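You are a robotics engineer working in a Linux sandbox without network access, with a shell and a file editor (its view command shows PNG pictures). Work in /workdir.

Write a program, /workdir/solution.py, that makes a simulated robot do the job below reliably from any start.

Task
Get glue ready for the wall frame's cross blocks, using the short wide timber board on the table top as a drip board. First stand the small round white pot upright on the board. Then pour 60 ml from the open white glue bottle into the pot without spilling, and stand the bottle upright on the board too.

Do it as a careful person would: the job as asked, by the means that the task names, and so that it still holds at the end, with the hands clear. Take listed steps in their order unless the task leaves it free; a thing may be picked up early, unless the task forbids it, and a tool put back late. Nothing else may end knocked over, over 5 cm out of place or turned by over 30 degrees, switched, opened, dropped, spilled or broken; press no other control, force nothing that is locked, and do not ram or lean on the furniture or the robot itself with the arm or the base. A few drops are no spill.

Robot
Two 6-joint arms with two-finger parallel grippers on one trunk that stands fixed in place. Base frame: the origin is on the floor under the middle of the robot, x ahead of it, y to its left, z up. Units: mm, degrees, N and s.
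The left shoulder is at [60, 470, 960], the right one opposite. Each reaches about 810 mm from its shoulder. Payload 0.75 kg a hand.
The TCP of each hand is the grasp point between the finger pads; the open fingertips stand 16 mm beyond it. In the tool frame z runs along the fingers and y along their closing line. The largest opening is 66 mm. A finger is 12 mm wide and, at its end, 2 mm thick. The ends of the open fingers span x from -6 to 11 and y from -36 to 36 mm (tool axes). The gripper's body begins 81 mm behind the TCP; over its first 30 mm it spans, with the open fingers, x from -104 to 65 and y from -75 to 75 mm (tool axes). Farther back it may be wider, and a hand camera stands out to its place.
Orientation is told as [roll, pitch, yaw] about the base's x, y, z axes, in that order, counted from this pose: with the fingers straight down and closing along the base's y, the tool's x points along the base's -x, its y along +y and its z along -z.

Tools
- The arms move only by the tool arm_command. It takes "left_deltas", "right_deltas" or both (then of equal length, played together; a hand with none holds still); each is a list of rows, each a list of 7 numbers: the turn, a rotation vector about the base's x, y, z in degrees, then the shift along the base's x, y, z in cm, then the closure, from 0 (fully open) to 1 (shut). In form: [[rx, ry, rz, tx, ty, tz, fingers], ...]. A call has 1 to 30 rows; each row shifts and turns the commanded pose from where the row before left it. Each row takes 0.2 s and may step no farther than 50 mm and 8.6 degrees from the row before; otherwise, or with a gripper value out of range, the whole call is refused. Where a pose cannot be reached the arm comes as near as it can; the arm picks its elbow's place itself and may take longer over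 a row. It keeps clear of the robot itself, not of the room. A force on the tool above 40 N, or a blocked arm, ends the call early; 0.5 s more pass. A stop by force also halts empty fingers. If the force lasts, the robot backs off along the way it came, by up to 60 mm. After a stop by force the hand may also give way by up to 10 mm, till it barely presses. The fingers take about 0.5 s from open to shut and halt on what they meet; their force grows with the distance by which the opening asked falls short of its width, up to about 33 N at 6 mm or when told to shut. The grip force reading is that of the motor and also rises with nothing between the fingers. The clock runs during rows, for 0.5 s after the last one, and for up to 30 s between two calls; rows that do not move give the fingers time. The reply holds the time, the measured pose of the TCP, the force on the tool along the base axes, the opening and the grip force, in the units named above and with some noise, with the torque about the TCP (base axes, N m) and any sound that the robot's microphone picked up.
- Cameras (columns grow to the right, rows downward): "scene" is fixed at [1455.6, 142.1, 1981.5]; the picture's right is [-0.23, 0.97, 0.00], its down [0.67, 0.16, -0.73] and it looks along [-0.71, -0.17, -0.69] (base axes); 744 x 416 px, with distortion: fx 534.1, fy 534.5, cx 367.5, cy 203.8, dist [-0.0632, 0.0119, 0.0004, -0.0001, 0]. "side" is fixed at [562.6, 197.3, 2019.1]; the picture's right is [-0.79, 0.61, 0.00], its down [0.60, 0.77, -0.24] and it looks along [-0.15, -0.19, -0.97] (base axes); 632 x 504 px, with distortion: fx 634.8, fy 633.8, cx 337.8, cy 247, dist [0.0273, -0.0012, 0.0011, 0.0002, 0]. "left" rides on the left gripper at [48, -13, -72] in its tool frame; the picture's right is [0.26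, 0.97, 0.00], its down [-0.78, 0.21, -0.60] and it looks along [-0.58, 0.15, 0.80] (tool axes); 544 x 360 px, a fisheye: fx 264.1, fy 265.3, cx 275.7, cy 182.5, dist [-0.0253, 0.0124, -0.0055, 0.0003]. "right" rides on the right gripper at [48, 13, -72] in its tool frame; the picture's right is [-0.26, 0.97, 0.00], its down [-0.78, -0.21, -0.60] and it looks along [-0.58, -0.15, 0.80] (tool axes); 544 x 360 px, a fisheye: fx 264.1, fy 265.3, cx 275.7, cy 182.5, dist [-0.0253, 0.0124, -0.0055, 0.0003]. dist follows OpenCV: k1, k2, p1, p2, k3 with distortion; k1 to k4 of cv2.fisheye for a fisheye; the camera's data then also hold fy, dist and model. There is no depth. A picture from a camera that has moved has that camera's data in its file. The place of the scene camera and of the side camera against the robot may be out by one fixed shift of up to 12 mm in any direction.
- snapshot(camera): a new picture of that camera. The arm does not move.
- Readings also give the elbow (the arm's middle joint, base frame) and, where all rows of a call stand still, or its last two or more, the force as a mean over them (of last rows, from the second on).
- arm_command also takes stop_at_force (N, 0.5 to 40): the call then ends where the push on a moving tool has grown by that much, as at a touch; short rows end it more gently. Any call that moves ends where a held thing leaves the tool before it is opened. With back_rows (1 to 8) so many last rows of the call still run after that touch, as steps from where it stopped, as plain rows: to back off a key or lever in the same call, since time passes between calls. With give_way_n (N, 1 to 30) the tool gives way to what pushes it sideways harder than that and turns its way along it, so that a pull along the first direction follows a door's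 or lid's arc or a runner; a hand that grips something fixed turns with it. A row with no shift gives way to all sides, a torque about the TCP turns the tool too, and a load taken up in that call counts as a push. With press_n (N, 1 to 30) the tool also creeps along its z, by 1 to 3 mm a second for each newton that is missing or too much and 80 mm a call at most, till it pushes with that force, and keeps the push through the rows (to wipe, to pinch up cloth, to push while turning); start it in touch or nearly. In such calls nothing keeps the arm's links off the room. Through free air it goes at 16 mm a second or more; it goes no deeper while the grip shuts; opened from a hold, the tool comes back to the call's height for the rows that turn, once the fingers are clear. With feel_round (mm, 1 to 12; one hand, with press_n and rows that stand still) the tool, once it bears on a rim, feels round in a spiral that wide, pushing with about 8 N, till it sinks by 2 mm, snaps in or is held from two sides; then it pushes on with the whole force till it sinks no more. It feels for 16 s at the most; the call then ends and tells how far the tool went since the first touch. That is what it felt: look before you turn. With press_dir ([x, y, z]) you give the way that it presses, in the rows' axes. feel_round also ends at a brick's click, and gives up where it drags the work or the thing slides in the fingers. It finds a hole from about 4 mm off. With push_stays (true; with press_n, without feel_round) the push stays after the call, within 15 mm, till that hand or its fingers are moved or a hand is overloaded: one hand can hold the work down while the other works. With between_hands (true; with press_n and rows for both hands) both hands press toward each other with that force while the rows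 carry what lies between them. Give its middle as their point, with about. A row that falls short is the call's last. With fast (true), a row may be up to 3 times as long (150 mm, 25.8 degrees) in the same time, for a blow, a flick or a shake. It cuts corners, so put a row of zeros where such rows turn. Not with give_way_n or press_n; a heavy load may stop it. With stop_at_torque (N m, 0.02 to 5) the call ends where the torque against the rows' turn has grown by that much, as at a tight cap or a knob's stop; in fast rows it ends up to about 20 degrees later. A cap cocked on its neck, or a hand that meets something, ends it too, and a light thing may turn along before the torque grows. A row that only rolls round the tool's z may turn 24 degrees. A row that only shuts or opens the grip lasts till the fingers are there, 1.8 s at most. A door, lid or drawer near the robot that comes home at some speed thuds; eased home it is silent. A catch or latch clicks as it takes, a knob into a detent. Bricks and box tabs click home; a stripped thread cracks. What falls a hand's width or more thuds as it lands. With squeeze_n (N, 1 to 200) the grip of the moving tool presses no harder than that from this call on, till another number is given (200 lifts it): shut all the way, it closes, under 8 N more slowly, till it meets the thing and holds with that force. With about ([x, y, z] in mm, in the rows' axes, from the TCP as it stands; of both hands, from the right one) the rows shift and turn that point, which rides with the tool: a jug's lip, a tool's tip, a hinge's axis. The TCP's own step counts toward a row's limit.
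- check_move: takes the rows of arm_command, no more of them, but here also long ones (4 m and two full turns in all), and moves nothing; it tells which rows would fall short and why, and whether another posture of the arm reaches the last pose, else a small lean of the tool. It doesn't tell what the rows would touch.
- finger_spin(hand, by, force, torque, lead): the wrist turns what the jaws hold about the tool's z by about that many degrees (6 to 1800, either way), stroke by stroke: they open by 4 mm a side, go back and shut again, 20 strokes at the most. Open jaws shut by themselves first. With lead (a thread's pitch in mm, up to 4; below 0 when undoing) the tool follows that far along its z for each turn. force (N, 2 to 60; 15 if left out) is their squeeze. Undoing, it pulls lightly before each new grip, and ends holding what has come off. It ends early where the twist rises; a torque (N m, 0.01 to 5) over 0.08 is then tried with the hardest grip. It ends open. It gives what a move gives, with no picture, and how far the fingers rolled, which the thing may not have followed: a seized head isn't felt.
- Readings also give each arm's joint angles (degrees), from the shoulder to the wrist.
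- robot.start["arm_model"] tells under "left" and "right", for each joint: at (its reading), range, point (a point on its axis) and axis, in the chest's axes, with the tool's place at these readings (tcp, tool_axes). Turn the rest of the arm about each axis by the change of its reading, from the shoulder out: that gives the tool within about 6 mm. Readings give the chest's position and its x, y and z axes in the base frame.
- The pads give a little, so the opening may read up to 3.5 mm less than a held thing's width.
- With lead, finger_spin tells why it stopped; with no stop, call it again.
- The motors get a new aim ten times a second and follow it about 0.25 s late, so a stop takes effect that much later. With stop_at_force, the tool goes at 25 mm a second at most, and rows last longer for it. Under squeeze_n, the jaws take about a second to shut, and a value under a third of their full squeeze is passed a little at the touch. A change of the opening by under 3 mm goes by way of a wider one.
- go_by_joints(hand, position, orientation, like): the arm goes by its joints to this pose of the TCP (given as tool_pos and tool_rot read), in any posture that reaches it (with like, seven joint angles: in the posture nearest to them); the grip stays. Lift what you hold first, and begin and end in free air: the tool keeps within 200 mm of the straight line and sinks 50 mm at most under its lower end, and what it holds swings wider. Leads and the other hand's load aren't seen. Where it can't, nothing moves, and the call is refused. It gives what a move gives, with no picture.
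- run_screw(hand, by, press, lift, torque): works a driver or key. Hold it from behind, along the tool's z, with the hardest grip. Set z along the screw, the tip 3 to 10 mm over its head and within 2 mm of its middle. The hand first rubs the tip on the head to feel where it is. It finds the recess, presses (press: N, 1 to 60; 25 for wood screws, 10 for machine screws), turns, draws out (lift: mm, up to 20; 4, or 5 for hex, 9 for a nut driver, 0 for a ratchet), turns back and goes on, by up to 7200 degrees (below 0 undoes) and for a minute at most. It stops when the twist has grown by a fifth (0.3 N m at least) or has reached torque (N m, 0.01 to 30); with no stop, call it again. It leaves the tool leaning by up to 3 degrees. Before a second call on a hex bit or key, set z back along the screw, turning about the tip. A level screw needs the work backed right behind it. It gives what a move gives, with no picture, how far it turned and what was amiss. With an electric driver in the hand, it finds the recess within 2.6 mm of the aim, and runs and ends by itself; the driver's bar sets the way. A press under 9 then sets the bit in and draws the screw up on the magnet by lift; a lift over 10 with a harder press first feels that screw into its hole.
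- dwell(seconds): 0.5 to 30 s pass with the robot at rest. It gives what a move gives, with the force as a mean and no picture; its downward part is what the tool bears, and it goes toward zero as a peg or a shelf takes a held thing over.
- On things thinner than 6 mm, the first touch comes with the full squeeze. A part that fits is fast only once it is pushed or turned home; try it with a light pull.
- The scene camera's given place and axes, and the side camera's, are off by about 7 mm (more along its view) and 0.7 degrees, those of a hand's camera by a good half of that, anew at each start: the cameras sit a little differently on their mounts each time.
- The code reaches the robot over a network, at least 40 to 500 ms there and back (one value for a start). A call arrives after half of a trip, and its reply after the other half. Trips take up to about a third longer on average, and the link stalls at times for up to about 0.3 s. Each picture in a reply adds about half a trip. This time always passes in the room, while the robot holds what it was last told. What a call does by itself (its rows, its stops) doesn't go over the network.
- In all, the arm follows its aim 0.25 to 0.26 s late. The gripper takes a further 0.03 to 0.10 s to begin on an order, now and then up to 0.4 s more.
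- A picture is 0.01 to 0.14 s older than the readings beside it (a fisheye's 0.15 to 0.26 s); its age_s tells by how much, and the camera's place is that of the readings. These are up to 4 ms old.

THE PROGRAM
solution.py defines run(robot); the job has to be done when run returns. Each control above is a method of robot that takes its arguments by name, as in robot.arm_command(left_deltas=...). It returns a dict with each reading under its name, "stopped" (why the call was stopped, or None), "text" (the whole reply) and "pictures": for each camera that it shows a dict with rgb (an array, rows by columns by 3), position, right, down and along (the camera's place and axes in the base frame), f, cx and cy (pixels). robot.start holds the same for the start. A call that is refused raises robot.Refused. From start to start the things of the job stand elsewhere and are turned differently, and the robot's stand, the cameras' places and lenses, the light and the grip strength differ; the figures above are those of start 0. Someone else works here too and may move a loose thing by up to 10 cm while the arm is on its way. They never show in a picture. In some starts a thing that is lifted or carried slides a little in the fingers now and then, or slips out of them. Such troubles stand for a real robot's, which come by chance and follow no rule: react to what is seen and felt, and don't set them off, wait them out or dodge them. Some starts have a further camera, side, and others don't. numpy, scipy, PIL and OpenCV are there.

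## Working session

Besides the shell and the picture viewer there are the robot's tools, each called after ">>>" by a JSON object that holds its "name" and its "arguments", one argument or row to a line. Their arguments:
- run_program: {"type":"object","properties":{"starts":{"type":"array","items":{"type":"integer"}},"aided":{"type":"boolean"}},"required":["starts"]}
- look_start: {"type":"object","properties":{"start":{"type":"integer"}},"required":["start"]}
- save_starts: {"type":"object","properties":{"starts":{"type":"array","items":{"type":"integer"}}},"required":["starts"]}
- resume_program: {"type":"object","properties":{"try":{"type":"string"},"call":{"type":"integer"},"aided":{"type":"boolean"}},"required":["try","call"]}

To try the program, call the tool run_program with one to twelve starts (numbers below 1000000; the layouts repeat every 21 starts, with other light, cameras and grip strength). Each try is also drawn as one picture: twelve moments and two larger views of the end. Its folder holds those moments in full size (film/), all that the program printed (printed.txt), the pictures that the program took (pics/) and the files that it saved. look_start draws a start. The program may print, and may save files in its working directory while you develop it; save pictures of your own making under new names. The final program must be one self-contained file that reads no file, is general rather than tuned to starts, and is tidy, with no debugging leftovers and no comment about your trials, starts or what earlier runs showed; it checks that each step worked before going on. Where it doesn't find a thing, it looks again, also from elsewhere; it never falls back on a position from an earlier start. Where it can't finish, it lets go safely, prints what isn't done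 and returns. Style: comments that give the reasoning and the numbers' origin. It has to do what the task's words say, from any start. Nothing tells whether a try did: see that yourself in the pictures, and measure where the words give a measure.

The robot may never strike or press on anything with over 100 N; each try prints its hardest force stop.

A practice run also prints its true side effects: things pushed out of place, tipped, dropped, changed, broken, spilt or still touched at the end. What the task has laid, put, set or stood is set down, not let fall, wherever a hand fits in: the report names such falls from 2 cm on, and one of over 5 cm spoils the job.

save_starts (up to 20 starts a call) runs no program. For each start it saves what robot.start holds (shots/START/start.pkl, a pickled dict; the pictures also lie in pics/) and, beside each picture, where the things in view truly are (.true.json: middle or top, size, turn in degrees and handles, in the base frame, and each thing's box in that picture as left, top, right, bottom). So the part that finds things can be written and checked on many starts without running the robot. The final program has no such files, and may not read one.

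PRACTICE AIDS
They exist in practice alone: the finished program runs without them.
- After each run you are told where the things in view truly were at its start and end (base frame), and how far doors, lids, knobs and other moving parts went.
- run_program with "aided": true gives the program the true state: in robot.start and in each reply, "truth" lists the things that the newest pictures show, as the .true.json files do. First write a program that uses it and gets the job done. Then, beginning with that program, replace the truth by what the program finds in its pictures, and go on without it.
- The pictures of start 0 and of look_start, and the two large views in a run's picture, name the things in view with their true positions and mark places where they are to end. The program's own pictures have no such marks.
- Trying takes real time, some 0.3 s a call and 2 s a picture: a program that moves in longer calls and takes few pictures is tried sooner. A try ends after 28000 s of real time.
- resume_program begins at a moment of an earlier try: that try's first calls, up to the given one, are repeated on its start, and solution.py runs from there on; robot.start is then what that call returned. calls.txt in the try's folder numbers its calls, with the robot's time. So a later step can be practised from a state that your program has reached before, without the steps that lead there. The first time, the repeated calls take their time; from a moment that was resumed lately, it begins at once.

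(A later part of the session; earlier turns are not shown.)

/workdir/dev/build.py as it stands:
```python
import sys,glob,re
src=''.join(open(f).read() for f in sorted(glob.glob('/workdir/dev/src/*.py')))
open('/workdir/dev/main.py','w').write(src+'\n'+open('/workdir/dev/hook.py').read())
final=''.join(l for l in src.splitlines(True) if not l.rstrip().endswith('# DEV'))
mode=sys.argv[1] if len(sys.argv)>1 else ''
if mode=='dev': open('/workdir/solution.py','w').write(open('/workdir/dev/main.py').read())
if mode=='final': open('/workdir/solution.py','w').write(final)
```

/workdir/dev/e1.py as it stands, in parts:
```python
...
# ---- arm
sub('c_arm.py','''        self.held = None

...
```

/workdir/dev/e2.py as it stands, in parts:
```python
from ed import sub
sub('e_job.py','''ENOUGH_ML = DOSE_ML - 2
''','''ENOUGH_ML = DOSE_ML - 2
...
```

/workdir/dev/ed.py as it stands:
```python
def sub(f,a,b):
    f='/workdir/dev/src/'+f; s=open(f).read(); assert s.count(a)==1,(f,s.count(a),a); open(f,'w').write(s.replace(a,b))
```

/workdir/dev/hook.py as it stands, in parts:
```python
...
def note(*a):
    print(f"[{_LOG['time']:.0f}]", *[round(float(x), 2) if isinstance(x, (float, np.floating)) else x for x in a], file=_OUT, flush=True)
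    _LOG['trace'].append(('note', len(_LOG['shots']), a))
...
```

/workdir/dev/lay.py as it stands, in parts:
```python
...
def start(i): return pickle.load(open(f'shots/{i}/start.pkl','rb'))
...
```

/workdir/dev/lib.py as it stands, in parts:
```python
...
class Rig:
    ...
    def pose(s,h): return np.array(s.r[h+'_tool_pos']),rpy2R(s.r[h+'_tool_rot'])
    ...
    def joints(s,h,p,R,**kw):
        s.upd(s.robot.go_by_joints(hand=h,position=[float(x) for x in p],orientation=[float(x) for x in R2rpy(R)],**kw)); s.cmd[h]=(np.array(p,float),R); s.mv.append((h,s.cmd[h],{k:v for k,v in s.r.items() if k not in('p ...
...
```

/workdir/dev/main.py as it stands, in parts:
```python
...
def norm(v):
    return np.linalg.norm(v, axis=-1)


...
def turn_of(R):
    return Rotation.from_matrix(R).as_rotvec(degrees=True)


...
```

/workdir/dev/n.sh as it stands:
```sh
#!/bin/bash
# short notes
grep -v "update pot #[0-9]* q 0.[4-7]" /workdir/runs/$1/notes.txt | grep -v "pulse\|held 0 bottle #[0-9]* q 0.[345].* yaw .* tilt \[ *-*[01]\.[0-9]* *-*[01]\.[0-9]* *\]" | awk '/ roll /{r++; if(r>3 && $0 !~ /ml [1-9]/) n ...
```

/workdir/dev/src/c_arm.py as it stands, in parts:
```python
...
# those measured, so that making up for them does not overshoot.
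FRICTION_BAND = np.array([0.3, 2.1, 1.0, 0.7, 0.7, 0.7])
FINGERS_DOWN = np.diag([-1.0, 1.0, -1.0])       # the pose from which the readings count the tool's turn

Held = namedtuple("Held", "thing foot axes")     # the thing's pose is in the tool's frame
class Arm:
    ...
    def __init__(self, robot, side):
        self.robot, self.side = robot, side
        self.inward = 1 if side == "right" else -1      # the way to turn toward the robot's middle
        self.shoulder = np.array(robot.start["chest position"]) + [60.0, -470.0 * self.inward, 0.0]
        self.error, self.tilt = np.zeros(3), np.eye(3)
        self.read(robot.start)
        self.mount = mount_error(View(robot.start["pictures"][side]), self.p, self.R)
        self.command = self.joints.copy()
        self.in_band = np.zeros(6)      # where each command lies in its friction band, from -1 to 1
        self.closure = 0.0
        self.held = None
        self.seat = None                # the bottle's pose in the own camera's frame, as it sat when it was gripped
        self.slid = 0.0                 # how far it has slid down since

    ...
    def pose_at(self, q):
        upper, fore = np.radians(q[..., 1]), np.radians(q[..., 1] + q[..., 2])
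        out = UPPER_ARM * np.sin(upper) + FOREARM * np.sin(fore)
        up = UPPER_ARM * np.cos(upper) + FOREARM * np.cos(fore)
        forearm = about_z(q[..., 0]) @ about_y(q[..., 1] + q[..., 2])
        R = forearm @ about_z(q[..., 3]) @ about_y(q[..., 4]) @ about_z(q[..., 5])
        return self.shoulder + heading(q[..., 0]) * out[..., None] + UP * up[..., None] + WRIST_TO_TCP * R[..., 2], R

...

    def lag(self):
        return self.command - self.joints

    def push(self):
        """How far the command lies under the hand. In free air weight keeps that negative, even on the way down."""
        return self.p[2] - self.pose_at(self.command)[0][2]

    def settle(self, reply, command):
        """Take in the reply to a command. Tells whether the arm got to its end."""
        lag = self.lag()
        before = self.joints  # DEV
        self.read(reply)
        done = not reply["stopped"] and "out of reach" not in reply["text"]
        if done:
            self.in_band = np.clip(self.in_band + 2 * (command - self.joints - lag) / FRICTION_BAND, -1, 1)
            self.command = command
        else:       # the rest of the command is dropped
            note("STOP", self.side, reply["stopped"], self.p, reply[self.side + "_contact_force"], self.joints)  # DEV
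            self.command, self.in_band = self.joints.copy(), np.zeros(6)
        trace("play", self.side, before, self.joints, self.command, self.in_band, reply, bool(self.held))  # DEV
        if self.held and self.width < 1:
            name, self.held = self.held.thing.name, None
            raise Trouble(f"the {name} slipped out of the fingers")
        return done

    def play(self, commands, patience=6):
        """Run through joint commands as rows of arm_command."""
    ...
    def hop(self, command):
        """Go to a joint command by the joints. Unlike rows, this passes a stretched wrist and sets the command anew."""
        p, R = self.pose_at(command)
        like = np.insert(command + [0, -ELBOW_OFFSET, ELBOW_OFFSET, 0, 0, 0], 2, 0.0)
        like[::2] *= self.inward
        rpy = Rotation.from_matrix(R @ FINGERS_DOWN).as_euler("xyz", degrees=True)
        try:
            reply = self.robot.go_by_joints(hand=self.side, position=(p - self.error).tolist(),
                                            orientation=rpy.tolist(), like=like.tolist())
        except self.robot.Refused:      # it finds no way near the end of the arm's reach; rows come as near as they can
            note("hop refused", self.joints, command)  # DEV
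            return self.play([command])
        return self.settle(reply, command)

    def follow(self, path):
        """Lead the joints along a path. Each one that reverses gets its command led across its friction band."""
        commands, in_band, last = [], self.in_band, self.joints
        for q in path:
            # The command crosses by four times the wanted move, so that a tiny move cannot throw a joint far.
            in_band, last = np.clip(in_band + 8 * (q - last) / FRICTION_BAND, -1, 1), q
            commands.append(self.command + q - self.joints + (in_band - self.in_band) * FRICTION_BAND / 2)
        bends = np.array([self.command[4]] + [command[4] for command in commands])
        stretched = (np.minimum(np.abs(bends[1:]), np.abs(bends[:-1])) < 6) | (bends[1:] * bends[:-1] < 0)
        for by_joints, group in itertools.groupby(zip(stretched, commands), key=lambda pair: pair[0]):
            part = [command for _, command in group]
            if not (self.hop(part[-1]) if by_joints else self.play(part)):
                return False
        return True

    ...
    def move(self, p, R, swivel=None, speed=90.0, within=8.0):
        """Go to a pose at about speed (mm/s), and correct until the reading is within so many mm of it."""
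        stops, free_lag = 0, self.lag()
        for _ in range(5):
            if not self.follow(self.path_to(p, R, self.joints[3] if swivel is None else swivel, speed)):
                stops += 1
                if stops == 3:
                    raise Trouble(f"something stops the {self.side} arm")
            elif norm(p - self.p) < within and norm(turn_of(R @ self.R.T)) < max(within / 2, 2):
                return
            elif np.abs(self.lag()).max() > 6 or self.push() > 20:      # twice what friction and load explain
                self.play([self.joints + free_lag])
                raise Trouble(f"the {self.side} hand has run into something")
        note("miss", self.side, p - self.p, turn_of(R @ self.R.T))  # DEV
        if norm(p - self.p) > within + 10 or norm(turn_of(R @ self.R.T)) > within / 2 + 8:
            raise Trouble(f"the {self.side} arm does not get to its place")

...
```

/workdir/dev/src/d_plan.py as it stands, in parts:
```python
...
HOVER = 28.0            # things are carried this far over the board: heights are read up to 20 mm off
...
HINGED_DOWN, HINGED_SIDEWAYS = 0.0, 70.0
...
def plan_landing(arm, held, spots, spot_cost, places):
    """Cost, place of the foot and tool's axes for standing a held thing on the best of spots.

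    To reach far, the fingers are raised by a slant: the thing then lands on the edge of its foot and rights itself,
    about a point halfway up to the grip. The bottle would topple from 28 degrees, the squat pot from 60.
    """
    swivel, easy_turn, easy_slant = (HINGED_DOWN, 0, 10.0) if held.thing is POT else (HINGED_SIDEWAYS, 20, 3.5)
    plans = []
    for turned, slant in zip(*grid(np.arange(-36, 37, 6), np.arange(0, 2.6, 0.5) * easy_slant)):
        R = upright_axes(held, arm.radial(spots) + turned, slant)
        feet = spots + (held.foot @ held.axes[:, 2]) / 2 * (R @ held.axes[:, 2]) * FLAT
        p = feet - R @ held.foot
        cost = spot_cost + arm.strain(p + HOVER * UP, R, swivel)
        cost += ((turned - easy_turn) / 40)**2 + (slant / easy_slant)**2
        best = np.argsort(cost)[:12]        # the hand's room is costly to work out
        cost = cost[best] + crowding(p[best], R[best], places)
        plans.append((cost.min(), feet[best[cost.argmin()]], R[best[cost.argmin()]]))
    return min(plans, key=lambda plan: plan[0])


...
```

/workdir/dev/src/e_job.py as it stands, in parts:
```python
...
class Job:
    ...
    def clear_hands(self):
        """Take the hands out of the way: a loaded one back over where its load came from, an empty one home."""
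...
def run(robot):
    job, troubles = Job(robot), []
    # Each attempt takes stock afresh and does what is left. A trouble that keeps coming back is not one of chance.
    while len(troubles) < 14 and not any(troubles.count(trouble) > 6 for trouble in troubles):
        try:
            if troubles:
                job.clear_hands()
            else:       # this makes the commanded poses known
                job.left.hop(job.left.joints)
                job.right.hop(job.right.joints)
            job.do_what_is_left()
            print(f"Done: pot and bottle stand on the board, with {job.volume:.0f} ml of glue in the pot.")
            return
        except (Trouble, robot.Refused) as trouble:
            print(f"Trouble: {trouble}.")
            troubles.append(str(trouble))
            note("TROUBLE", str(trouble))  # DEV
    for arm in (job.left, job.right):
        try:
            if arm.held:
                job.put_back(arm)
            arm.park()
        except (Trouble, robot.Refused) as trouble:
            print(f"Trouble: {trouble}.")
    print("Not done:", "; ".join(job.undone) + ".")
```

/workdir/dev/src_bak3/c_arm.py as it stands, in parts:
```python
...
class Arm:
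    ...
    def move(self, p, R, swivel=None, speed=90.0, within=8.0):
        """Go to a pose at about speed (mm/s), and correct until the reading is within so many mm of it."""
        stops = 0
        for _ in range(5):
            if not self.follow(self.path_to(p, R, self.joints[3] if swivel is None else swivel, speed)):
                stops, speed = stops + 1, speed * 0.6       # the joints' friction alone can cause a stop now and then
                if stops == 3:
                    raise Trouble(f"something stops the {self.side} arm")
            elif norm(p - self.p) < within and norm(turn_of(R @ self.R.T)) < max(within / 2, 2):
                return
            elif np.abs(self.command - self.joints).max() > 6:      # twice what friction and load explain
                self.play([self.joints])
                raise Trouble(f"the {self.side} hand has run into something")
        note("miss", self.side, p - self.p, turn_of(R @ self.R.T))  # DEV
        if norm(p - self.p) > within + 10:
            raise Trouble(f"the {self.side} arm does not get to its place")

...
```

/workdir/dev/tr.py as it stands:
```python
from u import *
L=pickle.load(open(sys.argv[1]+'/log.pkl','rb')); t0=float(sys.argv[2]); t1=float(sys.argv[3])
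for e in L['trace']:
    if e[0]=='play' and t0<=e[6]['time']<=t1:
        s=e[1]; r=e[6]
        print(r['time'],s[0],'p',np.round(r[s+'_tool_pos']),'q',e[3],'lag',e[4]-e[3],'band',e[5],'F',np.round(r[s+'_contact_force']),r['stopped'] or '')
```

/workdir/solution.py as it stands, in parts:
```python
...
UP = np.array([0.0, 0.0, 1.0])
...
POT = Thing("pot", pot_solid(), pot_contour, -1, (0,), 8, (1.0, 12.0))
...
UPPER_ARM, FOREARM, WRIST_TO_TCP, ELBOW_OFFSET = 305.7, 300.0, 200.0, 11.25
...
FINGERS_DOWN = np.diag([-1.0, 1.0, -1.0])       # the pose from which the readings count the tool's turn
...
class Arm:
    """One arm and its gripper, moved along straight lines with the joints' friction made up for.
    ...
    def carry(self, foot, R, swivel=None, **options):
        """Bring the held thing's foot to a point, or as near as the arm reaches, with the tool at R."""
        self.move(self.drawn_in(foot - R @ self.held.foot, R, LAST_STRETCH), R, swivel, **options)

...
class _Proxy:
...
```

View /workdir/dev/v.png

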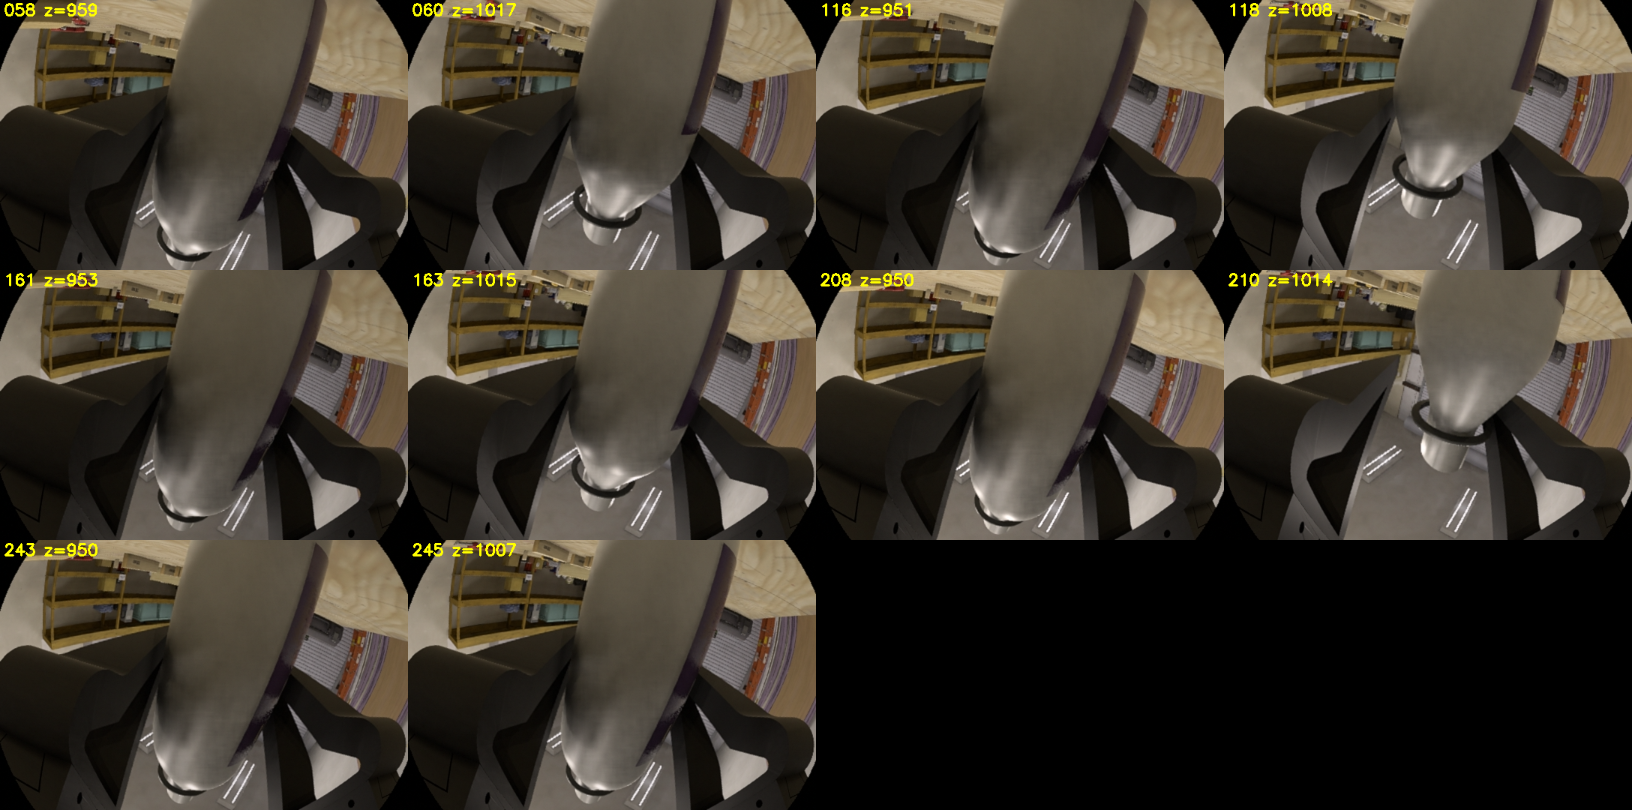

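```bash
cd /workdir/dev && python3 - <<'EOF'
from ed import sub
sub('c_arm.py','''FRICTION_BAND = np.array([0.3, 2.1, 1.0, 0.7, 0.7, 0.7])
''','''FRICTION_BAND = np.array([0.3, 2.1, 1.0, 0.7, 0.7, 0.7])
SAG = np.array([0.0, -1.2, -0.4, 0.0, 0.0, 0.0])        # the arm's weight sets the bands' middles off by that much
''')
sub('c_arm.py','''        self.command = self.joints.copy()
        self.in_band = np.zeros(6)      # where each command lies in its friction band, from -1 to 1
''','''        self.guess_command()
''')
sub('c_arm.py','''    def lag(self):
        return self.command - self.joints
''','''    def guess_command(self):
        """No reading tells the commanded pose. It lies within the friction bands, so their middles are the best guess."""
        self.command, self.guessed = self.joints + SAG, True
        self.in_band = np.zeros(6)      # where each command lies in its friction band, from -1 to 1

    def lag(self):
        return self.command - self.joints
''')
sub('c_arm.py','''    def settle(self, reply, command):
''','''    def blocked(self):
        """Whether the hand trails its command by twice what friction and load explain.

        The wrist counts as a whole: when it is nearly stretched, its swivel and roll trail widely but cancel out.
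        """
        turned = norm(turn_of(self.pose_at(self.command)[1] @ self.R.T))
        return np.abs(self.lag()[:3]).max() > 6 or turned > 9 or self.push() > 20

    def settle(self, reply, command):
''')
sub('c_arm.py','''            self.command, self.in_band = self.joints.copy(), np.zeros(6)
''','''            self.guess_command()
''')
sub('c_arm.py','''        except self.robot.Refused:      # it finds no way near the end of the arm's reach; rows come as near as they can
            note("hop refused", self.joints, command)  # DEV
            return self.play([command])
        return self.settle(reply, command)
''','''        except self.robot.Refused as why:  # DEV
            note("hop refused", self.joints, command, str(why))  # DEV
            return self.play([command])  # DEV
        except self.robot.Refused:      # it finds no way near the end of the arm's reach; rows come as near as they can
            return self.play([command])
        self.guessed = False
        return self.settle(reply, command)
''')
sub('c_arm.py','''        commands, in_band, last = [], self.in_band, self.joints
''','''        if self.guessed:        # make the guess true, which moves nothing; a wrong one would pass for a touch later on
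            self.guess_command()
            self.hop(self.command)
        commands, in_band, last = [], self.in_band, self.joints
''')
sub('c_arm.py','''        stops, free_lag = 0, self.lag()
        for _ in range(5):''','''        stops = 0
        for _ in range(5):''')
sub('c_arm.py','''            elif np.abs(self.lag()).max() > 6 or self.push() > 20:      # twice what friction and load explain
                self.play([self.joints + free_lag])
''','''            elif self.blocked():
                self.play([self.joints + SAG])
''')
sub('e_job.py','''                job.clear_hands()
            else:       # this makes the commanded poses known
                job.left.hop(job.left.joints)
                job.right.hop(job.right.joints)
''','''                job.clear_hands()
''')
sub('e_job.py','len(troubles) < 14 and not any(troubles.count(trouble) > 6','len(troubles) < 20 and not any(troubles.count(trouble) > 9')
EOF
grep -n "plan_landing\|plan_bottle_landing\|HINGED_" src/*.py
```

```text
src/d_plan.py:9:HINGED_DOWN, HINGED_SIDEWAYS = 0.0, 70.0
src/d_plan.py:66:def plan_landing(arm, held, spots, spot_cost, places):
src/d_plan.py:72:    swivel, easy_turn, easy_slant = (HINGED_DOWN, 0, 10.0) if held.thing is POT else (HINGED_SIDEWAYS, 20, 3.5)
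src/d_plan.py:86:def plan_bottle_landing(arm, held, board, pot_foot, places, hovering_at=None):
src/d_plan.py:91:    return plan_landing(arm, held, spots, cost, places)
src/d_plan.py:108:        cost = arm.strain(p, R, HINGED_DOWN) + crowding(p, R, places) + (turns / 40)**2
src/d_plan.py:110:        cost += plan_landing(arm, held, spot[None], 0.0, places)[0] + over(down, 62, -15) + over(down, 55, -3.5)
src/d_plan.py:136:        cost += (arm.strain(p, R, HINGED_SIDEWAYS) + crowding(p, R, places)) / 2
src/d_plan.py:151:            cost += (arm.strain(*pose, HINGED_SIDEWAYS) + crowding(*pose, places)) / 2
src/d_plan.py:154:        cost += plan_pour(arm, held, pot_foot, places)[0] + plan_bottle_landing(arm, held, board, pot_foot, places)[0]
src/e_job.py:243:            arm.carry(spot + HOVER * UP, R, HINGED_DOWN if thing is POT else HINGED_SIDEWAYS, speed=80, within=4)
src/e_job.py:273:        arm.travel(foot - 70 * heading(azimuth) + 85 * UP, tool_axes(azimuth, np.clip(down, 45, 60)), HINGED_DOWN)
src/e_job.py:279:        arm.move(arm.drawn_in(p + 40 * UP, R, LAST_STRETCH), R, HINGED_DOWN, within=5)
src/e_job.py:294:            return plan_landing(self.right, self.right.held, self.pot_spot()[None], 0.0, self.places(BOARD, BOTTLE))
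src/e_job.py:306:        arm.travel(self.at["bottle"][0] + BODY_GRIP_Z * UP - 110 * heading(azimuth), R, HINGED_SIDEWAYS)
src/e_job.py:328:            return plan_bottle_landing(arm, arm.held, self.at["board"], self.at["pot"][0], self.places(BOARD, POT),
src/e_job.py:420:        arm.carry(*beside, HINGED_SIDEWAYS)
```

```bash
cd /workdir/dev && python3 - <<'EOF'
from ed import sub
sub('d_plan.py','''    plans = []
    for turned, slant in zip(''','''    if held is arm.held:        # going over to the wrist's other posture would swing the thing about
        swivel = arm.joints[3]
    plans = []
    for turned, slant in zip(''')
sub('e_job.py','''arm.carry(spot + HOVER * UP, R, HINGED_DOWN if thing is POT else HINGED_SIDEWAYS, speed=80, within=4)''','''arm.carry(spot + HOVER * UP, R, speed=80, within=4)''')
EOF
python3 build.py dev && cat >> ../solution.py <<'EOF'

def run(robot):
    robot = _Proxy(robot)
    arm = Arm(robot, "left")
    print(arm.joints)
    print(robot.start["arm_model"] if "arm_model" in robot.start else None)
    for q in ([-44.4, 53.9, 40., 38.4, 6.5, -38.2], [-44.4, 53.9, 40., 60, 6.5, -60], [-44.4, 53.9, 40., 100, 6.5, -100], [-44.4, 53.9, 40., 100, -6.5, -100]):
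        command = np.array(q)
        p, R = arm.pose_at(command)
        like = np.insert(command + [0, -ELBOW_OFFSET, ELBOW_OFFSET, 0, 0, 0], 2, 0.0)
        like[::2] *= arm.inward
        rpy = Rotation.from_matrix(R @ FINGERS_DOWN).as_euler("xyz", degrees=True)
        try:
            r = robot.go_by_joints(hand="left", position=p.tolist(), orientation=rpy.tolist(), like=like.tolist())
            print("ok", q, r["left_joint angles"])
        except robot.Refused as why:
            print("refused", q, why)
EOF
```

```text
(no output)
```

>>> {"name": "resume_program", "arguments": {
  "try": "035_start133",
  "call": 145,
  "aided": true
}}

```text
start 133: the program ran to its end; ended at 194 s after 9 calls; force stops 0; side effects: glue bottle is still touched; picture: runs/042_start133/film.png
truly, at the start (base frame, mm): glue pot middle [510.0, -261.0, 923.0], turned 148.0 degrees; dusty timber offcut middle [568.0, -67.0, 919.0], turned -155.0 degrees; glue bottle middle [584.0, 279.0, 984.0], turned -62.0 degrees
truly, at the end (base frame, mm): glue pot middle [513.0, -85.0, 961.0], turned 162.0 degrees; dusty timber offcut middle [568.0, -67.0, 919.0], turned -155.0 degrees; glue bottle middle [597.0, -57.0, 1051.0], turned -51.0 degrees; glue bottle cap middle [700.0, 150.0, 908.0], turned -90.0 degrees; paint brush middle [835.0, -254.0, 907.0], turned -55.0 degrees
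truly, parts that move: clamp screw turns from 0 (shut) to 5400 (open) degrees: 0 at the start, 0 to 0 on the way, 0 at the end
[191] mount [ 1. -2. 12.] 0.44
[ -41.4   57.5   40.6  106.8   -7.  -106.4]
None
refused [-44.4, 53.9, 40.0, 38.4, 6.5, -38.2] it found no way there; nothing moved
refused [-44.4, 53.9, 40.0, 60, 6.5, -60] it found no way there; nothing moved
ok [-44.4, 53.9, 40.0, 100, 6.5, -100] [44.2, 46.3, 0.0, 51.6, -98.9, 6.1, 98.6]
ok [-44.4, 53.9, 40.0, 100, -6.5, -100] [44.3, 46.3, 0.0, 51.6, -98.1, -6.2, 98.0]
```

```bash
cd /workdir/dev && python3 build.py dev; awk 'length>120' src/*.py | grep -v "# DEV"
```

```text
        """No reading tells the commanded pose. It lies within the friction bands, so their middles are the best guess."""
```

>>> {"name": "resume_program", "arguments": {
  "try": "036_start135",
  "call": 25,
  "aided": true
}}

```text
start 135: the program ran to its end; ended at 290 s after 168 calls; force stops 6, the hardest at 40 N; side effects: none; picture: runs/043_start135/film.png
truly, at the start (base frame, mm): glue pot middle [670.0, -285.0, 923.0], turned -16.0 degrees; dusty timber offcut middle [670.0, -62.0, 919.0], turned 21.0 degrees; glue bottle middle [617.0, 288.0, 984.0], turned -153.0 degrees
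truly, at the end (base frame, mm): glue pot middle [588.0, -52.0, 961.0], turned 26.0 degrees; dusty timber offcut middle [670.0, -62.0, 919.0], turned 21.0 degrees; glue bottle middle [664.0, -40.0, 1022.0], turned 129.0 degrees
truly, parts that move: clamp screw turns from 0 (shut) to 5400 (open) degrees: 0 at the start, 0 to 0 on the way, 0 at the end; clamp pad slides from 0 (shut) to 60 (open) mm: 0 at the start, 0 to 0 on the way, 0 at the end
Done: pot and bottle stand on the board, with 62 ml of glue in the pot.
```

>>> {"name": "run_program", "arguments": {
  "starts": [133,51],
  "aided": true
}}

```text
start 133: the program ran to its end; ended at 203 s after 152 calls; force stops 0; side effects: none; picture: runs/044_start133/film.png
truly, at the start (base frame, mm): glue pot middle [510.0, -261.0, 923.0], turned 148.0 degrees; dusty timber offcut middle [568.0, -67.0, 919.0], turned -155.0 degrees; glue bottle middle [584.0, 279.0, 984.0], turned -62.0 degrees
truly, at the end (base frame, mm): glue pot middle [510.0, -85.0, 961.0], turned 165.0 degrees; dusty timber offcut middle [568.0, -67.0, 919.0], turned -155.0 degrees; glue bottle middle [605.0, -41.0, 1022.0], turned -47.0 degrees
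truly, parts that move: clamp screw turns from 0 (shut) to 5400 (open) degrees: 0 at the start, 0 to 0 on the way, 0 at the end
Done: pot and bottle stand on the board, with 60 ml of glue in the pot.

start 51: the program ran to its end; ended at 266 s after 183 calls; force stops 0; side effects: none; picture: runs/044_start51/film.png
truly, at the start (base frame, mm): glue pot middle [670.0, -285.0, 923.0], turned -16.0 degrees; dusty timber offcut middle [670.0, -62.0, 919.0], turned 21.0 degrees; glue bottle middle [617.0, 288.0, 984.0], turned -153.0 degrees
truly, at the end (base frame, mm): glue pot middle [571.0, -57.0, 961.0], turned -10.0 degrees; dusty timber offcut middle [670.0, -62.0, 919.0], turned 21.0 degrees; glue bottle middle [669.0, -41.0, 1022.0], turned 125.0 degrees
truly, parts that move: clamp screw turns from 0 (shut) to 5400 (open) degrees: 0 at the start, 0 to 0 on the way, 0 at the end; clamp pad slides from 0 (shut) to 60 (open) mm: 0 at the start, 0 to 0 on the way, 0 at the end
Trouble: the pot is not where it was.
Done: pot and bottle stand on the board, with 61 ml of glue in the pot.
```

```bash
cd /workdir/dev && ./n.sh 043_start135 130 | sed -n 6,42p; grep -h "hop refused" ../runs/04[34]*/notes.txt; python3 tr.py ../runs/043_start135 92 190 | cut -c1-175 | grep " r p"
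```

```text
[70] inspect [0.64, 0.63, 0.63, 0.62, 0.18] board #6 q 0.52 err [12.8  4.6 -5.1] yaw 3.19 tilt [-2.6  1. ]
[70] aim [  7.6 -12.6   6.2]
[80] inspect [0.58, 0.58, 0.58] pot #7 q 0.46 err [-4.1  7.9 -4.5] yaw  tilt [-2.5  0.1]
[80] aim [-9.8 -7.1  6.1]
[80] plan pot 50 1 37.19
[96] confirm pot #9 q 0.35 err [-3.8 -6.9  4.9] yaw  tilt [ 0.3 -0.3]
[98] STOP right stopped in row 4 (right hand): the force on the tool passed its limit at 40 N (the readings are from after the sto
[99] STOP right stopped in row 2 (right hand): the force on the tool passed its limit at 40 N (the readings are from after the sto
[100] STOP right stopped in row 1 (right hand): the force on the tool passed its limit at 40 N (the readings are from after the st
[102] STOP right stopped in row 1 (right hand): the force on the tool passed its limit at 40 N (the readings are from after the st
[104] width 4.9
[108] STOP right stopped in row 3 (right hand): the force on the tool passed its limit at 40 N (the readings are from after the st
[109] STOP right stopped in row 2 (right hand): the force on the tool passed its limit at 40 N (the readings are from after the st
[110] set_down [-133.4  203.8   -6. ] lean 3.16 5 slant 5.0 error [ -3.3 -13.5   2.1] margin 47.07 stretch 557.14
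[118] update board #10 q 0.49 err [-7.4 -6.7 -0.4] yaw 3.05 tilt [0.1 0. ]
[118] held 0,0 pot #10 q 0.52 err [-6.4 -6.3  8.9] yaw  tilt [ 0.9 -1.4]
[118] set_down [-6.6  3.4  1. ] lean 6.95 6 slant 5.0 error [  0.5 -16.2   0.4] margin 46.86 stretch 555.99
[120] update board #11 q 0.47 err [-7.5 -7.1 -0.3] yaw 3.03 tilt [0. 0.]
[120] held 0,0 pot #11 q 0.53 err [-5.9 -7.5  9.6] yaw  tilt [ 0.5 -0.4]
[120] set_down [ 0.6 -0.6 -0.6] lean 5.75 5 slant 5.0 error [ -0.3 -16.5   1.2] margin 46.86 stretch 558.44
[129] touch at -2.86 8.16 [ 0.2 -0.5  0.1 -0.5 -0.2  0.3]
[136] update board #12 q 0.48 err [-7.7 -7.6 -0.3] yaw 3.07 tilt [ 0. -0.]
[136] ranged 9.98 0.48
[136] on board pot #12 q 0.48 err [ -6.8 -13.4   7.5] yaw  tilt [0.8 0.2]
[136] STANDS pot spare 6.44 true margin 41.62
[140] inspect [0.44, 0.43, 0.43] bottle #13 q 0.38 err [ 2.4  8.8 -1.3] yaw -0.63 tilt [-1.2 -1. ]
[140] aim [ -1.4 -16.4   7. ]
[140] plan bottle [14.9 26.4  5. ]
[156] update bottle #14 q 0.4 err [-2.8 -9.5 -6.6] yaw -1.05 tilt [-2.8  1.2]
[160] update bottle #15 q 0.46 err [-9.3 -5.9  0.2] yaw -0.5 tilt [ 0.4 -1.3]
[164] width 40.2
[164] collar -3.0 0.0 0.57
[166] collar 0.0 0.0 0.58
[176] inspect [0.77, 0.77] pot #18 q 0.54 err [-11.1  10.8  -6.7] yaw  tilt [-2.9  0.1]
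[176] aim [-17.4 -15.4  14.4]
[179] inspect [0.78, 0.78] pot #19 q 0.55 err [ -7.6 -12.8   0.6] yaw  tilt [-0.2 -0.5]
[179] aim [ 2.4 -0.6  1.5]
93.5 r p [ 680. -317.  987.] q [  8.2  47.1  48.4  24.2  50.7 -39.1] lag [ 0.1 -0.5 -0.6  0.3 -0.6 -0.2] band [-0.5  0.8  0.2  0.4 -1.  -0.7] F [-25.  -4.  -4.] 
96.2 r p [ 719. -227.  978.] q [ 19.1  63.9  19.3   4.7  56.4 -23.3] lag [ 0.2 -0.3 -1.3 -0.2  0.3  0.5] band [ 0.1  1.  -1.  -0.8  1.   1. ] F [-34. -12.  -6.] 
98.0 r p [ 719. -226.  947.] q [ 19.1  64.6  23.5   5.4  52.6 -23.7] lag [ 0.  -1.2 -0.4  0.   0.   0. ] band [0. 0. 0. 0. 0. 0.] F [-23.  -8.  -7.] stopped in row 4 (right ha
99.1 r p [ 719. -227.  937.] q [ 19.   64.1  26.3   5.8  50.1 -24.1] lag [ 0.  -1.2 -0.4  0.   0.   0. ] band [0. 0. 0. 0. 0. 0.] F [-26. -10.  -6.] stopped in row 2 (right ha
100.3 r p [ 720. -227.  932.] q [ 19.   64.2  27.5   5.8  48.5 -24. ] lag [ 0.  -1.2 -0.4  0.   0.   0. ] band [0. 0. 0. 0. 0. 0.] F [21.  7.  5.] stopped in row 1 (right hand
101.5 r p [ 719. -227.  933.] q [ 19.   63.4  28.9   5.8  47.6 -24. ] lag [ 0.  -1.2 -0.4  0.   0.   0. ] band [0. 0. 0. 0. 0. 0.] F [17.  6.  4.] stopped in row 1 (right hand
102.3 r p [ 719. -227.  941.] q [ 19.   63.3  27.6   5.5  48.9 -24. ] lag [-0.  -2.6  0.6  0.3 -1.  -0.2] band [-0.3 -1.   1.   0.9 -1.  -0.6] F [-16.  -5.  -6.] 
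103.5 r p [ 720. -227.  942.] q [ 19.   63.4  27.3   5.5  48.7 -24. ] lag [-0.  -2.7  0.9  0.3 -0.8 -0.2] band [-0.3 -1.   1.   0.9 -0.4 -0.6] F [15.  5.  0.] 
104.3 r p [ 719. -228.  941.] q [ 19.   63.3  27.6   5.3  48.9 -24. ] lag [-0.  -1.1 -0.6  0.2 -0.2  0. ] band [-0.   0.1 -0.5  0.6 -0.6  0. ] F [-28. -10.   1.] 
106.3 r p [ 699. -235.  990.] q [ 19.1  57.3  28.7   4.5  55.7 -22.9] lag [-0.1 -3.9  0.6  0.2 -0.7 -0. ] band [-0.4 -1.   1.   0.6 -1.  -0. ] F [ 9.  2. -5.] 
107.7 r p [ 700. -234. 1007.] q [ 19.   55.9  28.9   4.9  54.5 -23.3] lag [ 0.  -1.2 -0.4  0.   0.   0. ] band [0. 0. 0. 0. 0. 0.] F [18.  6.  7.] stopped in row 3 (right hand
109.2 r p [ 698. -234. 1011.] q [ 19.1  55.2  29.7   5.   54.2 -23.3] lag [ 0.  -1.2 -0.4  0.   0.   0. ] band [0. 0. 0. 0. 0. 0.] F [19.  7.  7.] stopped in row 2 (right hand
110.0 r p [ 697. -234. 1010.] q [ 19.1  55.   29.9   5.2  54.5 -23.3] lag [-0.2 -3.2 -0.1  0.2 -0.6 -0.3] band [-1.  -1.   0.5  0.6 -1.  -0.9] F [ 6.  2. -6.] 
110.9 r p [ 697. -235. 1010.] q [ 19.   55.   29.9   5.1  54.6 -23.3] lag [ 0.  -1.2 -0.4  0.1 -0.1  0. ] band [ 0.2  0.   0.   0.3 -0.3  0. ] F [-15.  -5.  -6.] 
114.9 r p [ 562.  -35. 1002.] q [ 43.9  48.1  46.  -14.7  42.8  11. ] lag [ 0.1 -2.3  0.3 -0.2 -0.6  0.3] band [ 0.9 -1.   1.  -0.5 -1.   0.9] F [16. 15.  4.] 
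115.9 r p [562. -34. 999.] q [ 43.9  48.1  46.5 -14.7  42.3  11.4] lag [-0.  -2.9  0.   0.5 -0.4 -0.2] band [-0.1 -1.   0.5  1.  -0.4 -0.7] F [ 8.  6. -3.] 
117.0 r p [ 560.  -34. 1002.] q [ 43.9  47.7  46.3 -14.   42.7  10.6] lag [-0.2 -3.1 -0.8 -0.  -0.1  0. ] band [-1.  -1.  -1.  -0.5  0.4  0.1] F [ 1.  1. -9.] 
118.2 r p [ 563.  -34. 1008.] q [ 43.8  47.5  46.1 -14.4  42.4  11.1] lag [-0.1 -3.2 -0.7 -0.3 -0.5  0.2] band [-0.5 -1.  -0.7 -1.  -0.7  0.6] F [ 6.  8. -5.] 
120.1 r p [ 553.  -33. 1009.] q [42.9 46.5 46.9 -6.4 43.  -0.3] lag [-0.1 -3.1  0.   0.2  0.2 -0.2] band [-0.9 -0.9  0.7  0.5  1.  -0.7] F [23. 22.  3.] 
121.8 r p [554. -34. 999.] q [42.8 46.5 48.9 -6.8 40.8  0.4] lag [-0.  -2.  -0.1 -0.2 -0.2  0.1] band [-0.1  0.1  0.5 -0.6 -0.1  0.2] F [15. 15.  4.] 
122.8 r p [553. -32. 998.] q [43.  46.5 49.1 -7.  40.3  0.4] lag [ 0.  -0.8  0.2  0.2 -0.3 -0.5] band [ 0.2  1.   1.   0.6 -0.5 -1. ] F [4. 3. 5.] 
123.9 r p [552. -33. 994.] q [43.  46.5 49.8 -6.9 40.   0.2] lag [-0.3 -0.5 -0.3  0.5 -0.  -0.4] band [-1.   1.   0.   1.   0.3 -0.8] F [-7. -5.  0.] 
124.9 r p [554. -33. 988.] q [42.8 47.  50.  -6.6 39.4  0.5] lag [-0.1 -0.5  0.2  0.2 -0.4  0.1] band [-0.1  1.   1.   0.2 -0.7  0.8] F [-0. -0.  4.] 
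126.0 r p [554. -33. 983.] q [42.8 47.1 50.8 -6.7 38.3  0.5] lag [ 0.2 -0.5  0.1 -0.5 -0.2  0.3] band [ 1.   1.   0.7 -1.  -0.1  1. ] F [2. 2. 6.] 
127.3 r p [554. -32. 982.] q [43.  47.2 51.  -7.5 37.8  0.7] lag [ 0.1 -0.4  0.6 -0.2 -0.5  0.4] band [ 0.6  1.   1.  -0.  -1.   1. ] F [ 6.  5. 10.] 
128.3 r p [554. -30. 981.] q [43.  47.1 51.5 -7.3 36.9  0.7] lag [-0.2 -0.2  0.7  0.3  0.1  0.5] band [-1.   1.   1.   1.   0.8  1. ] F [ 4.  5. 11.] 
129.3 r p [553. -30. 981.] q [43.  47.  51.7 -7.  36.8  0.6] lag [-0.3  0.1  0.6  0.1  0.8  0.7] band [-1.   1.   0.8  0.4  1.   1. ] F [13. 14. 13.] 
130.2 r p [553. -30. 981.] q [43.1 47.  51.7 -7.5 36.7  0.7] lag [ 0.1 -0.5  0.1 -0.  -0.1  0.2] band [ 1.   0.5 -0.1  0.2 -1.  -0.5] F [8. 6. 7.] 
131.4 r p [552. -30. 979.] q [43.1 47.1 51.9 -7.4 36.7  0.7] lag [ 0.  -0.5 -0.1 -0.1 -0.1  0.2] band [ 0.6  0.4 -0.6 -0.1 -1.  -0.5] F [6. 6. 6.] 
132.7 r p [552. -30. 977.] q [43.2 47.1 52.2 -7.8 36.6  0.9] lag [-0.  -0.5 -0.3  0.3  0.   0. ] band [ 0.3  0.4 -1.   1.  -0.7 -1. ] F [8. 6. 5.] 
134.3 r p [ 548.  -30. 1007.] q [43.4 47.  45.7 -6.5 45.3 -0.5] lag [-0.3 -3.  -0.7  0.3 -0.2 -0.2] band [-1. -1. -1.  1. -1. -1.] F [ -3.  -2. -10.] 
135.5 r p [ 553.  -32. 1021.] q [43.  46.2 45.2 -6.2 44.7 -1. ] lag [-0.1 -3.2 -0.6 -0.  -0.5  0.1] band [ 0.3 -1.  -0.8  0.1 -1.  -0.2] F [ 4.  3. -6.] 
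168.3 r p [ 482.  -96. 1173.] q [43.2 26.1 48.3 -5.2 61.2 -2.8] lag [-0.2 -2.5 -1.2  0.5  0.5 -0.5] band [-0.8 -0.4 -1.   1.   1.  -1. ] F [ -1.   0. -10.] 
174.9 r p [ 543. -164. 1179.] q [20.2 20.3 74.9 77.7 38.3 95.6] lag [-0.1 -2.4  0.2  0.7 -0.4  0.3] band [-0.2 -0.3  1.   1.  -1.   1. ] F [20.  7.  5.] 
176.5 r p [ 545. -164. 1108.] q [20.2 23.2 84.7 94.3 36.6 75. ] lag [ 0.1 -0.4  0.4  0.7  0.1 -0.3] band [ 1.   1.   1.   1.   0.6 -0.8] F [ 4. -1.  7.] 
179.2 r p [ 543. -141. 1092.] q [23.3 25.3 82.7 90.  33.7 78.5] lag [ 0.3 -0.3 -0.9 -0.5 -0.3  0.6] band [ 1.   1.  -1.  -1.  -0.5  1. ] F [-15.  -8.  -3.] 
```

```bash
cd /workdir/dev && python3 - <<'EOF'
from ed import sub
sub('c_arm.py','"""No reading tells the commanded pose. It lies within the friction bands, so their middles are the best guess."""','"""No reading tells the command. It lies within the friction bands, so their middles are the best guess."""')
EOF
python3 build.py dev
```

```text
(no output)
```

>>> {"name": "run_program", "arguments": {
  "starts": [200,201,202,203,204,205,206,207,208,209,210,211],
  "aided": true
}}

```text
start 200: the program ran to its end; ended at 236 s after 145 calls; force stops 0; side effects: none; picture: runs/045_start200/film.png
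truly, at the start (base frame, mm): glue pot middle [639.0, -244.0, 923.0], turned -89.0 degrees; dusty timber offcut middle [537.0, 76.0, 919.0], turned 89.0 degrees; glue bottle middle [521.0, 363.0, 984.0], turned -38.0 degrees
truly, at the end (base frame, mm): glue pot middle [536.0, 23.0, 961.0], turned -79.0 degrees; dusty timber offcut middle [537.0, 76.0, 919.0], turned 89.0 degrees; glue bottle middle [542.0, 141.0, 1022.0], turned -15.0 degrees
truly, parts that move: clamp screw turns from 0 (shut) to 5400 (open) degrees: 0 at the start, 0 to 0 on the way, 0 at the end; clamp pad slides from 0 (shut) to 60 (open) mm: 0 at the start, 0 to 0 on the way, 0 at the end
Done: pot and bottle stand on the board, with 59 ml of glue in the pot.

start 201: the program ran to its end; ended at 222 s after 161 calls; force stops 0; side effects: none; picture: runs/045_start201/film.png
truly, at the start (base frame, mm): glue pot middle [580.0, -164.0, 923.0], turned -70.0 degrees; dusty timber offcut middle [509.0, 163.0, 919.0], turned -95.0 degrees; glue bottle middle [673.0, 341.0, 984.0], turned 117.0 degrees
truly, at the end (base frame, mm): glue pot middle [498.0, 92.0, 961.0], turned -23.0 degrees; dusty timber offcut middle [509.0, 163.0, 919.0], turned -95.0 degrees; glue bottle middle [518.0, 209.0, 1022.0], turned 167.0 degrees
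truly, parts that move: clamp screw turns from 0 (shut) to 5400 (open) degrees: 0 at the start, 0 to 0 on the way, 0 at the end; clamp pad slides from 0 (shut) to 60 (open) mm: 0 at the start, 0 to 0 on the way, 0 at the end
Done: pot and bottle stand on the board, with 60 ml of glue in the pot.

start 202: the program ran to its end; ended at 227 s after 141 calls; force stops 0; side effects: none; picture: runs/045_start202/film.png
truly, at the start (base frame, mm): glue pot middle [503.0, -254.0, 923.0], turned 56.0 degrees; dusty timber offcut middle [584.0, -85.0, 919.0], turned -169.0 degrees; glue bottle middle [662.0, 256.0, 984.0], turned 147.0 degrees
truly, at the end (base frame, mm): glue pot middle [515.0, -83.0, 961.0], turned 61.0 degrees; dusty timber offcut middle [584.0, -85.0, 919.0], turned -169.0 degrees; glue bottle middle [607.0, -63.0, 1022.0], turned 123.0 degrees
truly, parts that move: clamp screw turns from 0 (shut) to 5400 (open) degrees: 0 at the start, 0 to 0 on the way, 0 at the end; clamp pad slides from 0 (shut) to 60 (open) mm: 0 at the start, 0 to 0 on the way, 0 at the end
Done: pot and bottle stand on the board, with 58 ml of glue in the pot.

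start 203: the program ran to its end; ended at 240 s after 156 calls; force stops 0; side effects: none; picture: runs/045_start203/film.png
truly, at the start (base frame, mm): glue pot middle [519.0, -400.0, 923.0], turned -55.0 degrees; dusty timber offcut middle [620.0, -62.0, 919.0], turned 93.0 degrees; glue bottle middle [621.0, 264.0, 984.0], turned 5.0 degrees
truly, at the end (base frame, mm): glue pot middle [607.0, -54.0, 961.0], turned 11.0 degrees; dusty timber offcut middle [620.0, -62.0, 919.0], turned 93.0 degrees; glue bottle middle [634.0, 23.0, 1022.0], turned -21.0 degrees
truly, parts that move: clamp screw turns from 0 (shut) to 5400 (open) degrees: 0 at the start, 0 to 0 on the way, 0 at the end
Done: pot and bottle stand on the board, with 65 ml of glue in the pot.

start 204: the program ran to its end; ended at 248 s after 159 calls; force stops 0; side effects: none; picture: runs/045_start204/film.png
truly, at the start (base frame, mm): glue pot middle [523.0, -407.0, 923.0], turned 57.0 degrees; dusty timber offcut middle [595.0, -114.0, 919.0], turned 155.0 degrees; glue bottle middle [521.0, 188.0, 984.0], turned -11.0 degrees
truly, at the end (base frame, mm): glue pot middle [579.0, -85.0, 961.0], turned 88.0 degrees; dusty timber offcut middle [595.0, -114.0, 919.0], turned 155.0 degrees; glue bottle middle [493.0, -100.0, 1022.0], turned -41.0 degrees
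truly, parts that move: clamp screw turns from 0 (shut) to 5400 (open) degrees: 0 at the start, 0 to 0 on the way, 0 at the end; clamp pad slides from 0 (shut) to 60 (open) mm: 0 at the start, 0 to 0 on the way, 0 at the end
Done: pot and bottle stand on the board, with 67 ml of glue in the pot.

start 205: the program ran to its end; ended at 332 s after 181 calls; force stops 0; side effects: none; picture: runs/045_start205/film.png
truly, at the start (base frame, mm): glue pot middle [502.0, -164.0, 923.0], turned -110.0 degrees; dusty timber offcut middle [552.0, 77.0, 919.0], turned -92.0 degrees; glue bottle middle [532.0, 445.0, 984.0], turned 56.0 degrees
truly, at the end (base frame, mm): glue pot middle [537.0, 14.0, 961.0], turned -43.0 degrees; dusty timber offcut middle [552.0, 77.0, 919.0], turned -92.0 degrees; glue bottle middle [550.0, 124.0, 1022.0], turned -17.0 degrees
truly, parts that move: clamp screw turns from 0 (shut) to 5400 (open) degrees: 0 at the start, 0 to 0 on the way, 0 at the end; clamp pad slides from 0 (shut) to 60 (open) mm: 0 at the start, 0 to 0 on the way, 0 at the end
Trouble: the pot is not where it was.
Done: pot and bottle stand on the board, with 66 ml of glue in the pot.

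start 206: the program ran to its end; ended at 269 s after 167 calls; force stops 0; side effects: none; picture: runs/045_start206/film.png
truly, at the start (base frame, mm): glue pot middle [651.0, -305.0, 923.0], turned 30.0 degrees; dusty timber offcut middle [561.0, -66.0, 919.0], turned 175.0 degrees; glue bottle middle [589.0, 314.0, 984.0], turned -172.0 degrees
truly, at the end (base frame, mm): glue pot middle [583.0, -70.0, 961.0], turned 59.0 degrees; dusty timber offcut middle [561.0, -66.0, 919.0], turned 175.0 degrees; glue bottle middle [477.0, -72.0, 1022.0], turned 147.0 degrees
truly, parts that move: clamp screw turns from 0 (shut) to 5400 (open) degrees: 0 at the start, 0 to 0 on the way, 0 at the end; clamp pad slides from 0 (shut) to 60 (open) mm: 0 at the start, 0 to 0 on the way, 0 at the end
Trouble: the pot is not where it was.
Done: pot and bottle stand on the board, with 58 ml of glue in the pot.

start 207: the program ran to its end; ended at 222 s after 161 calls; force stops 0; side effects: none; picture: runs/045_start207/film.png
truly, at the start (base frame, mm): glue pot middle [519.0, -379.0, 923.0], turned -30.0 degrees; dusty timber offcut middle [519.0, -163.0, 919.0], turned 91.0 degrees; glue bottle middle [593.0, 222.0, 984.0], turned 107.0 degrees
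truly, at the end (base frame, mm): glue pot middle [504.0, -150.0, 961.0], turned -12.0 degrees; dusty timber offcut middle [519.0, -163.0, 919.0], turned 91.0 degrees; glue bottle middle [548.0, -76.0, 1022.0], turned 146.0 degrees
truly, parts that move: clamp screw turns from 0 (shut) to 5400 (open) degrees: 0 at the start, 0 to 0 on the way, 0 at the end; clamp pad slides from 0 (shut) to 60 (open) mm: 0 at the start, 0 to 0 on the way, 0 at the end
Done: pot and bottle stand on the board, with 62 ml of glue in the pot.

start 208: the program ran to its end; ended at 295 s after 187 calls; force stops 0; side effects: none; picture: runs/045_start208/film.png
truly, at the start (base frame, mm): glue pot middle [618.0, -230.0, 923.0], turned -2.0 degrees; dusty timber offcut middle [590.0, 118.0, 919.0], turned -90.0 degrees; glue bottle middle [648.0, 389.0, 984.0], turned -30.0 degrees
truly, at the end (base frame, mm): glue pot middle [576.0, 37.0, 961.0], turned 2.0 degrees; dusty timber offcut middle [590.0, 118.0, 919.0], turned -90.0 degrees; glue bottle middle [592.0, 151.0, 1022.0], turned -12.0 degrees
truly, parts that move: clamp screw turns from 0 (shut) to 5400 (open) degrees: 0 at the start, 0 to 0 on the way, 0 at the end; clamp pad slides from 0 (shut) to 60 (open) mm: 0 at the start, 0 to 0 on the way, 0 at the end
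Trouble: the pot is not where it was.
Done: pot and bottle stand on the board, with 64 ml of glue in the pot.

start 209: the program ran to its end; ended at 280 s after 160 calls; force stops 2, the hardest at 40 N; side effects: none; picture: runs/045_start209/film.png
truly, at the start (base frame, mm): glue pot middle [586.0, -166.0, 923.0], turned 166.0 degrees; dusty timber offcut middle [624.0, 96.0, 919.0], turned -162.0 degrees; glue bottle middle [616.0, 274.0, 984.0], turned 138.0 degrees
truly, at the end (base frame, mm): glue pot middle [546.0, 49.0, 961.0], turned -156.0 degrees; dusty timber offcut middle [624.0, 96.0, 919.0], turned -162.0 degrees; glue bottle middle [651.0, 110.0, 1022.0], turned 170.0 degrees
truly, parts that move: clamp screw turns from 0 (shut) to 5400 (open) degrees: 0 at the start, 0 to 0 on the way, 0 at the end; clamp pad slides from 0 (shut) to 60 (open) mm: 0 at the start, 0 to 0 on the way, 0 at the end
Done: pot and bottle stand on the board, with 61 ml of glue in the pot.

start 210: the program ran to its end; ended at 272 s after 159 calls; force stops 0; side effects: none; picture: runs/045_start210/film.png
truly, at the start (base frame, mm): glue pot middle [571.0, -217.0, 923.0], turned -109.0 degrees; dusty timber offcut middle [592.0, 133.0, 919.0], turned 16.0 degrees; glue bottle middle [527.0, 301.0, 984.0], turned 109.0 degrees
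truly, at the end (base frame, mm): glue pot middle [504.0, 100.0, 961.0], turned -103.0 degrees; dusty timber offcut middle [592.0, 133.0, 919.0], turned 16.0 degrees; glue bottle middle [659.0, 159.0, 1022.0], turned -180.0 degrees
truly, parts that move: clamp screw turns from 0 (shut) to 5400 (open) degrees: 0 at the start, 0 to 0 on the way, 0 at the end; clamp pad slides from 0 (shut) to 60 (open) mm: 0 at the start, 0 to 0 on the way, 0 at the end
Done: pot and bottle stand on the board, with 61 ml of glue in the pot.

start 211: the program ran to its end; ended at 253 s after 173 calls; force stops 0; side effects: none; picture: runs/045_start211/film.png
truly, at the start (base frame, mm): glue pot middle [628.0, -324.0, 923.0], turned 37.0 degrees; dusty timber offcut middle [568.0, -49.0, 919.0], turned -20.0 degrees; glue bottle middle [527.0, 220.0, 984.0], turned -114.0 degrees
truly, at the end (base frame, mm): glue pot middle [589.0, -63.0, 961.0], turned 47.0 degrees; dusty timber offcut middle [568.0, -49.0, 919.0], turned -20.0 degrees; glue bottle middle [485.0, -40.0, 1022.0], turned -46.0 degrees
truly, parts that move: clamp screw turns from 0 (shut) to 5400 (open) degrees: 0 at the start, 0 to 0 on the way, 0 at the end; clamp pad slides from 0 (shut) to 60 (open) mm: 0 at the start, 0 to 0 on the way, 0 at the end
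Done: pot and bottle stand on the board, with 61 ml of glue in the pot.
```

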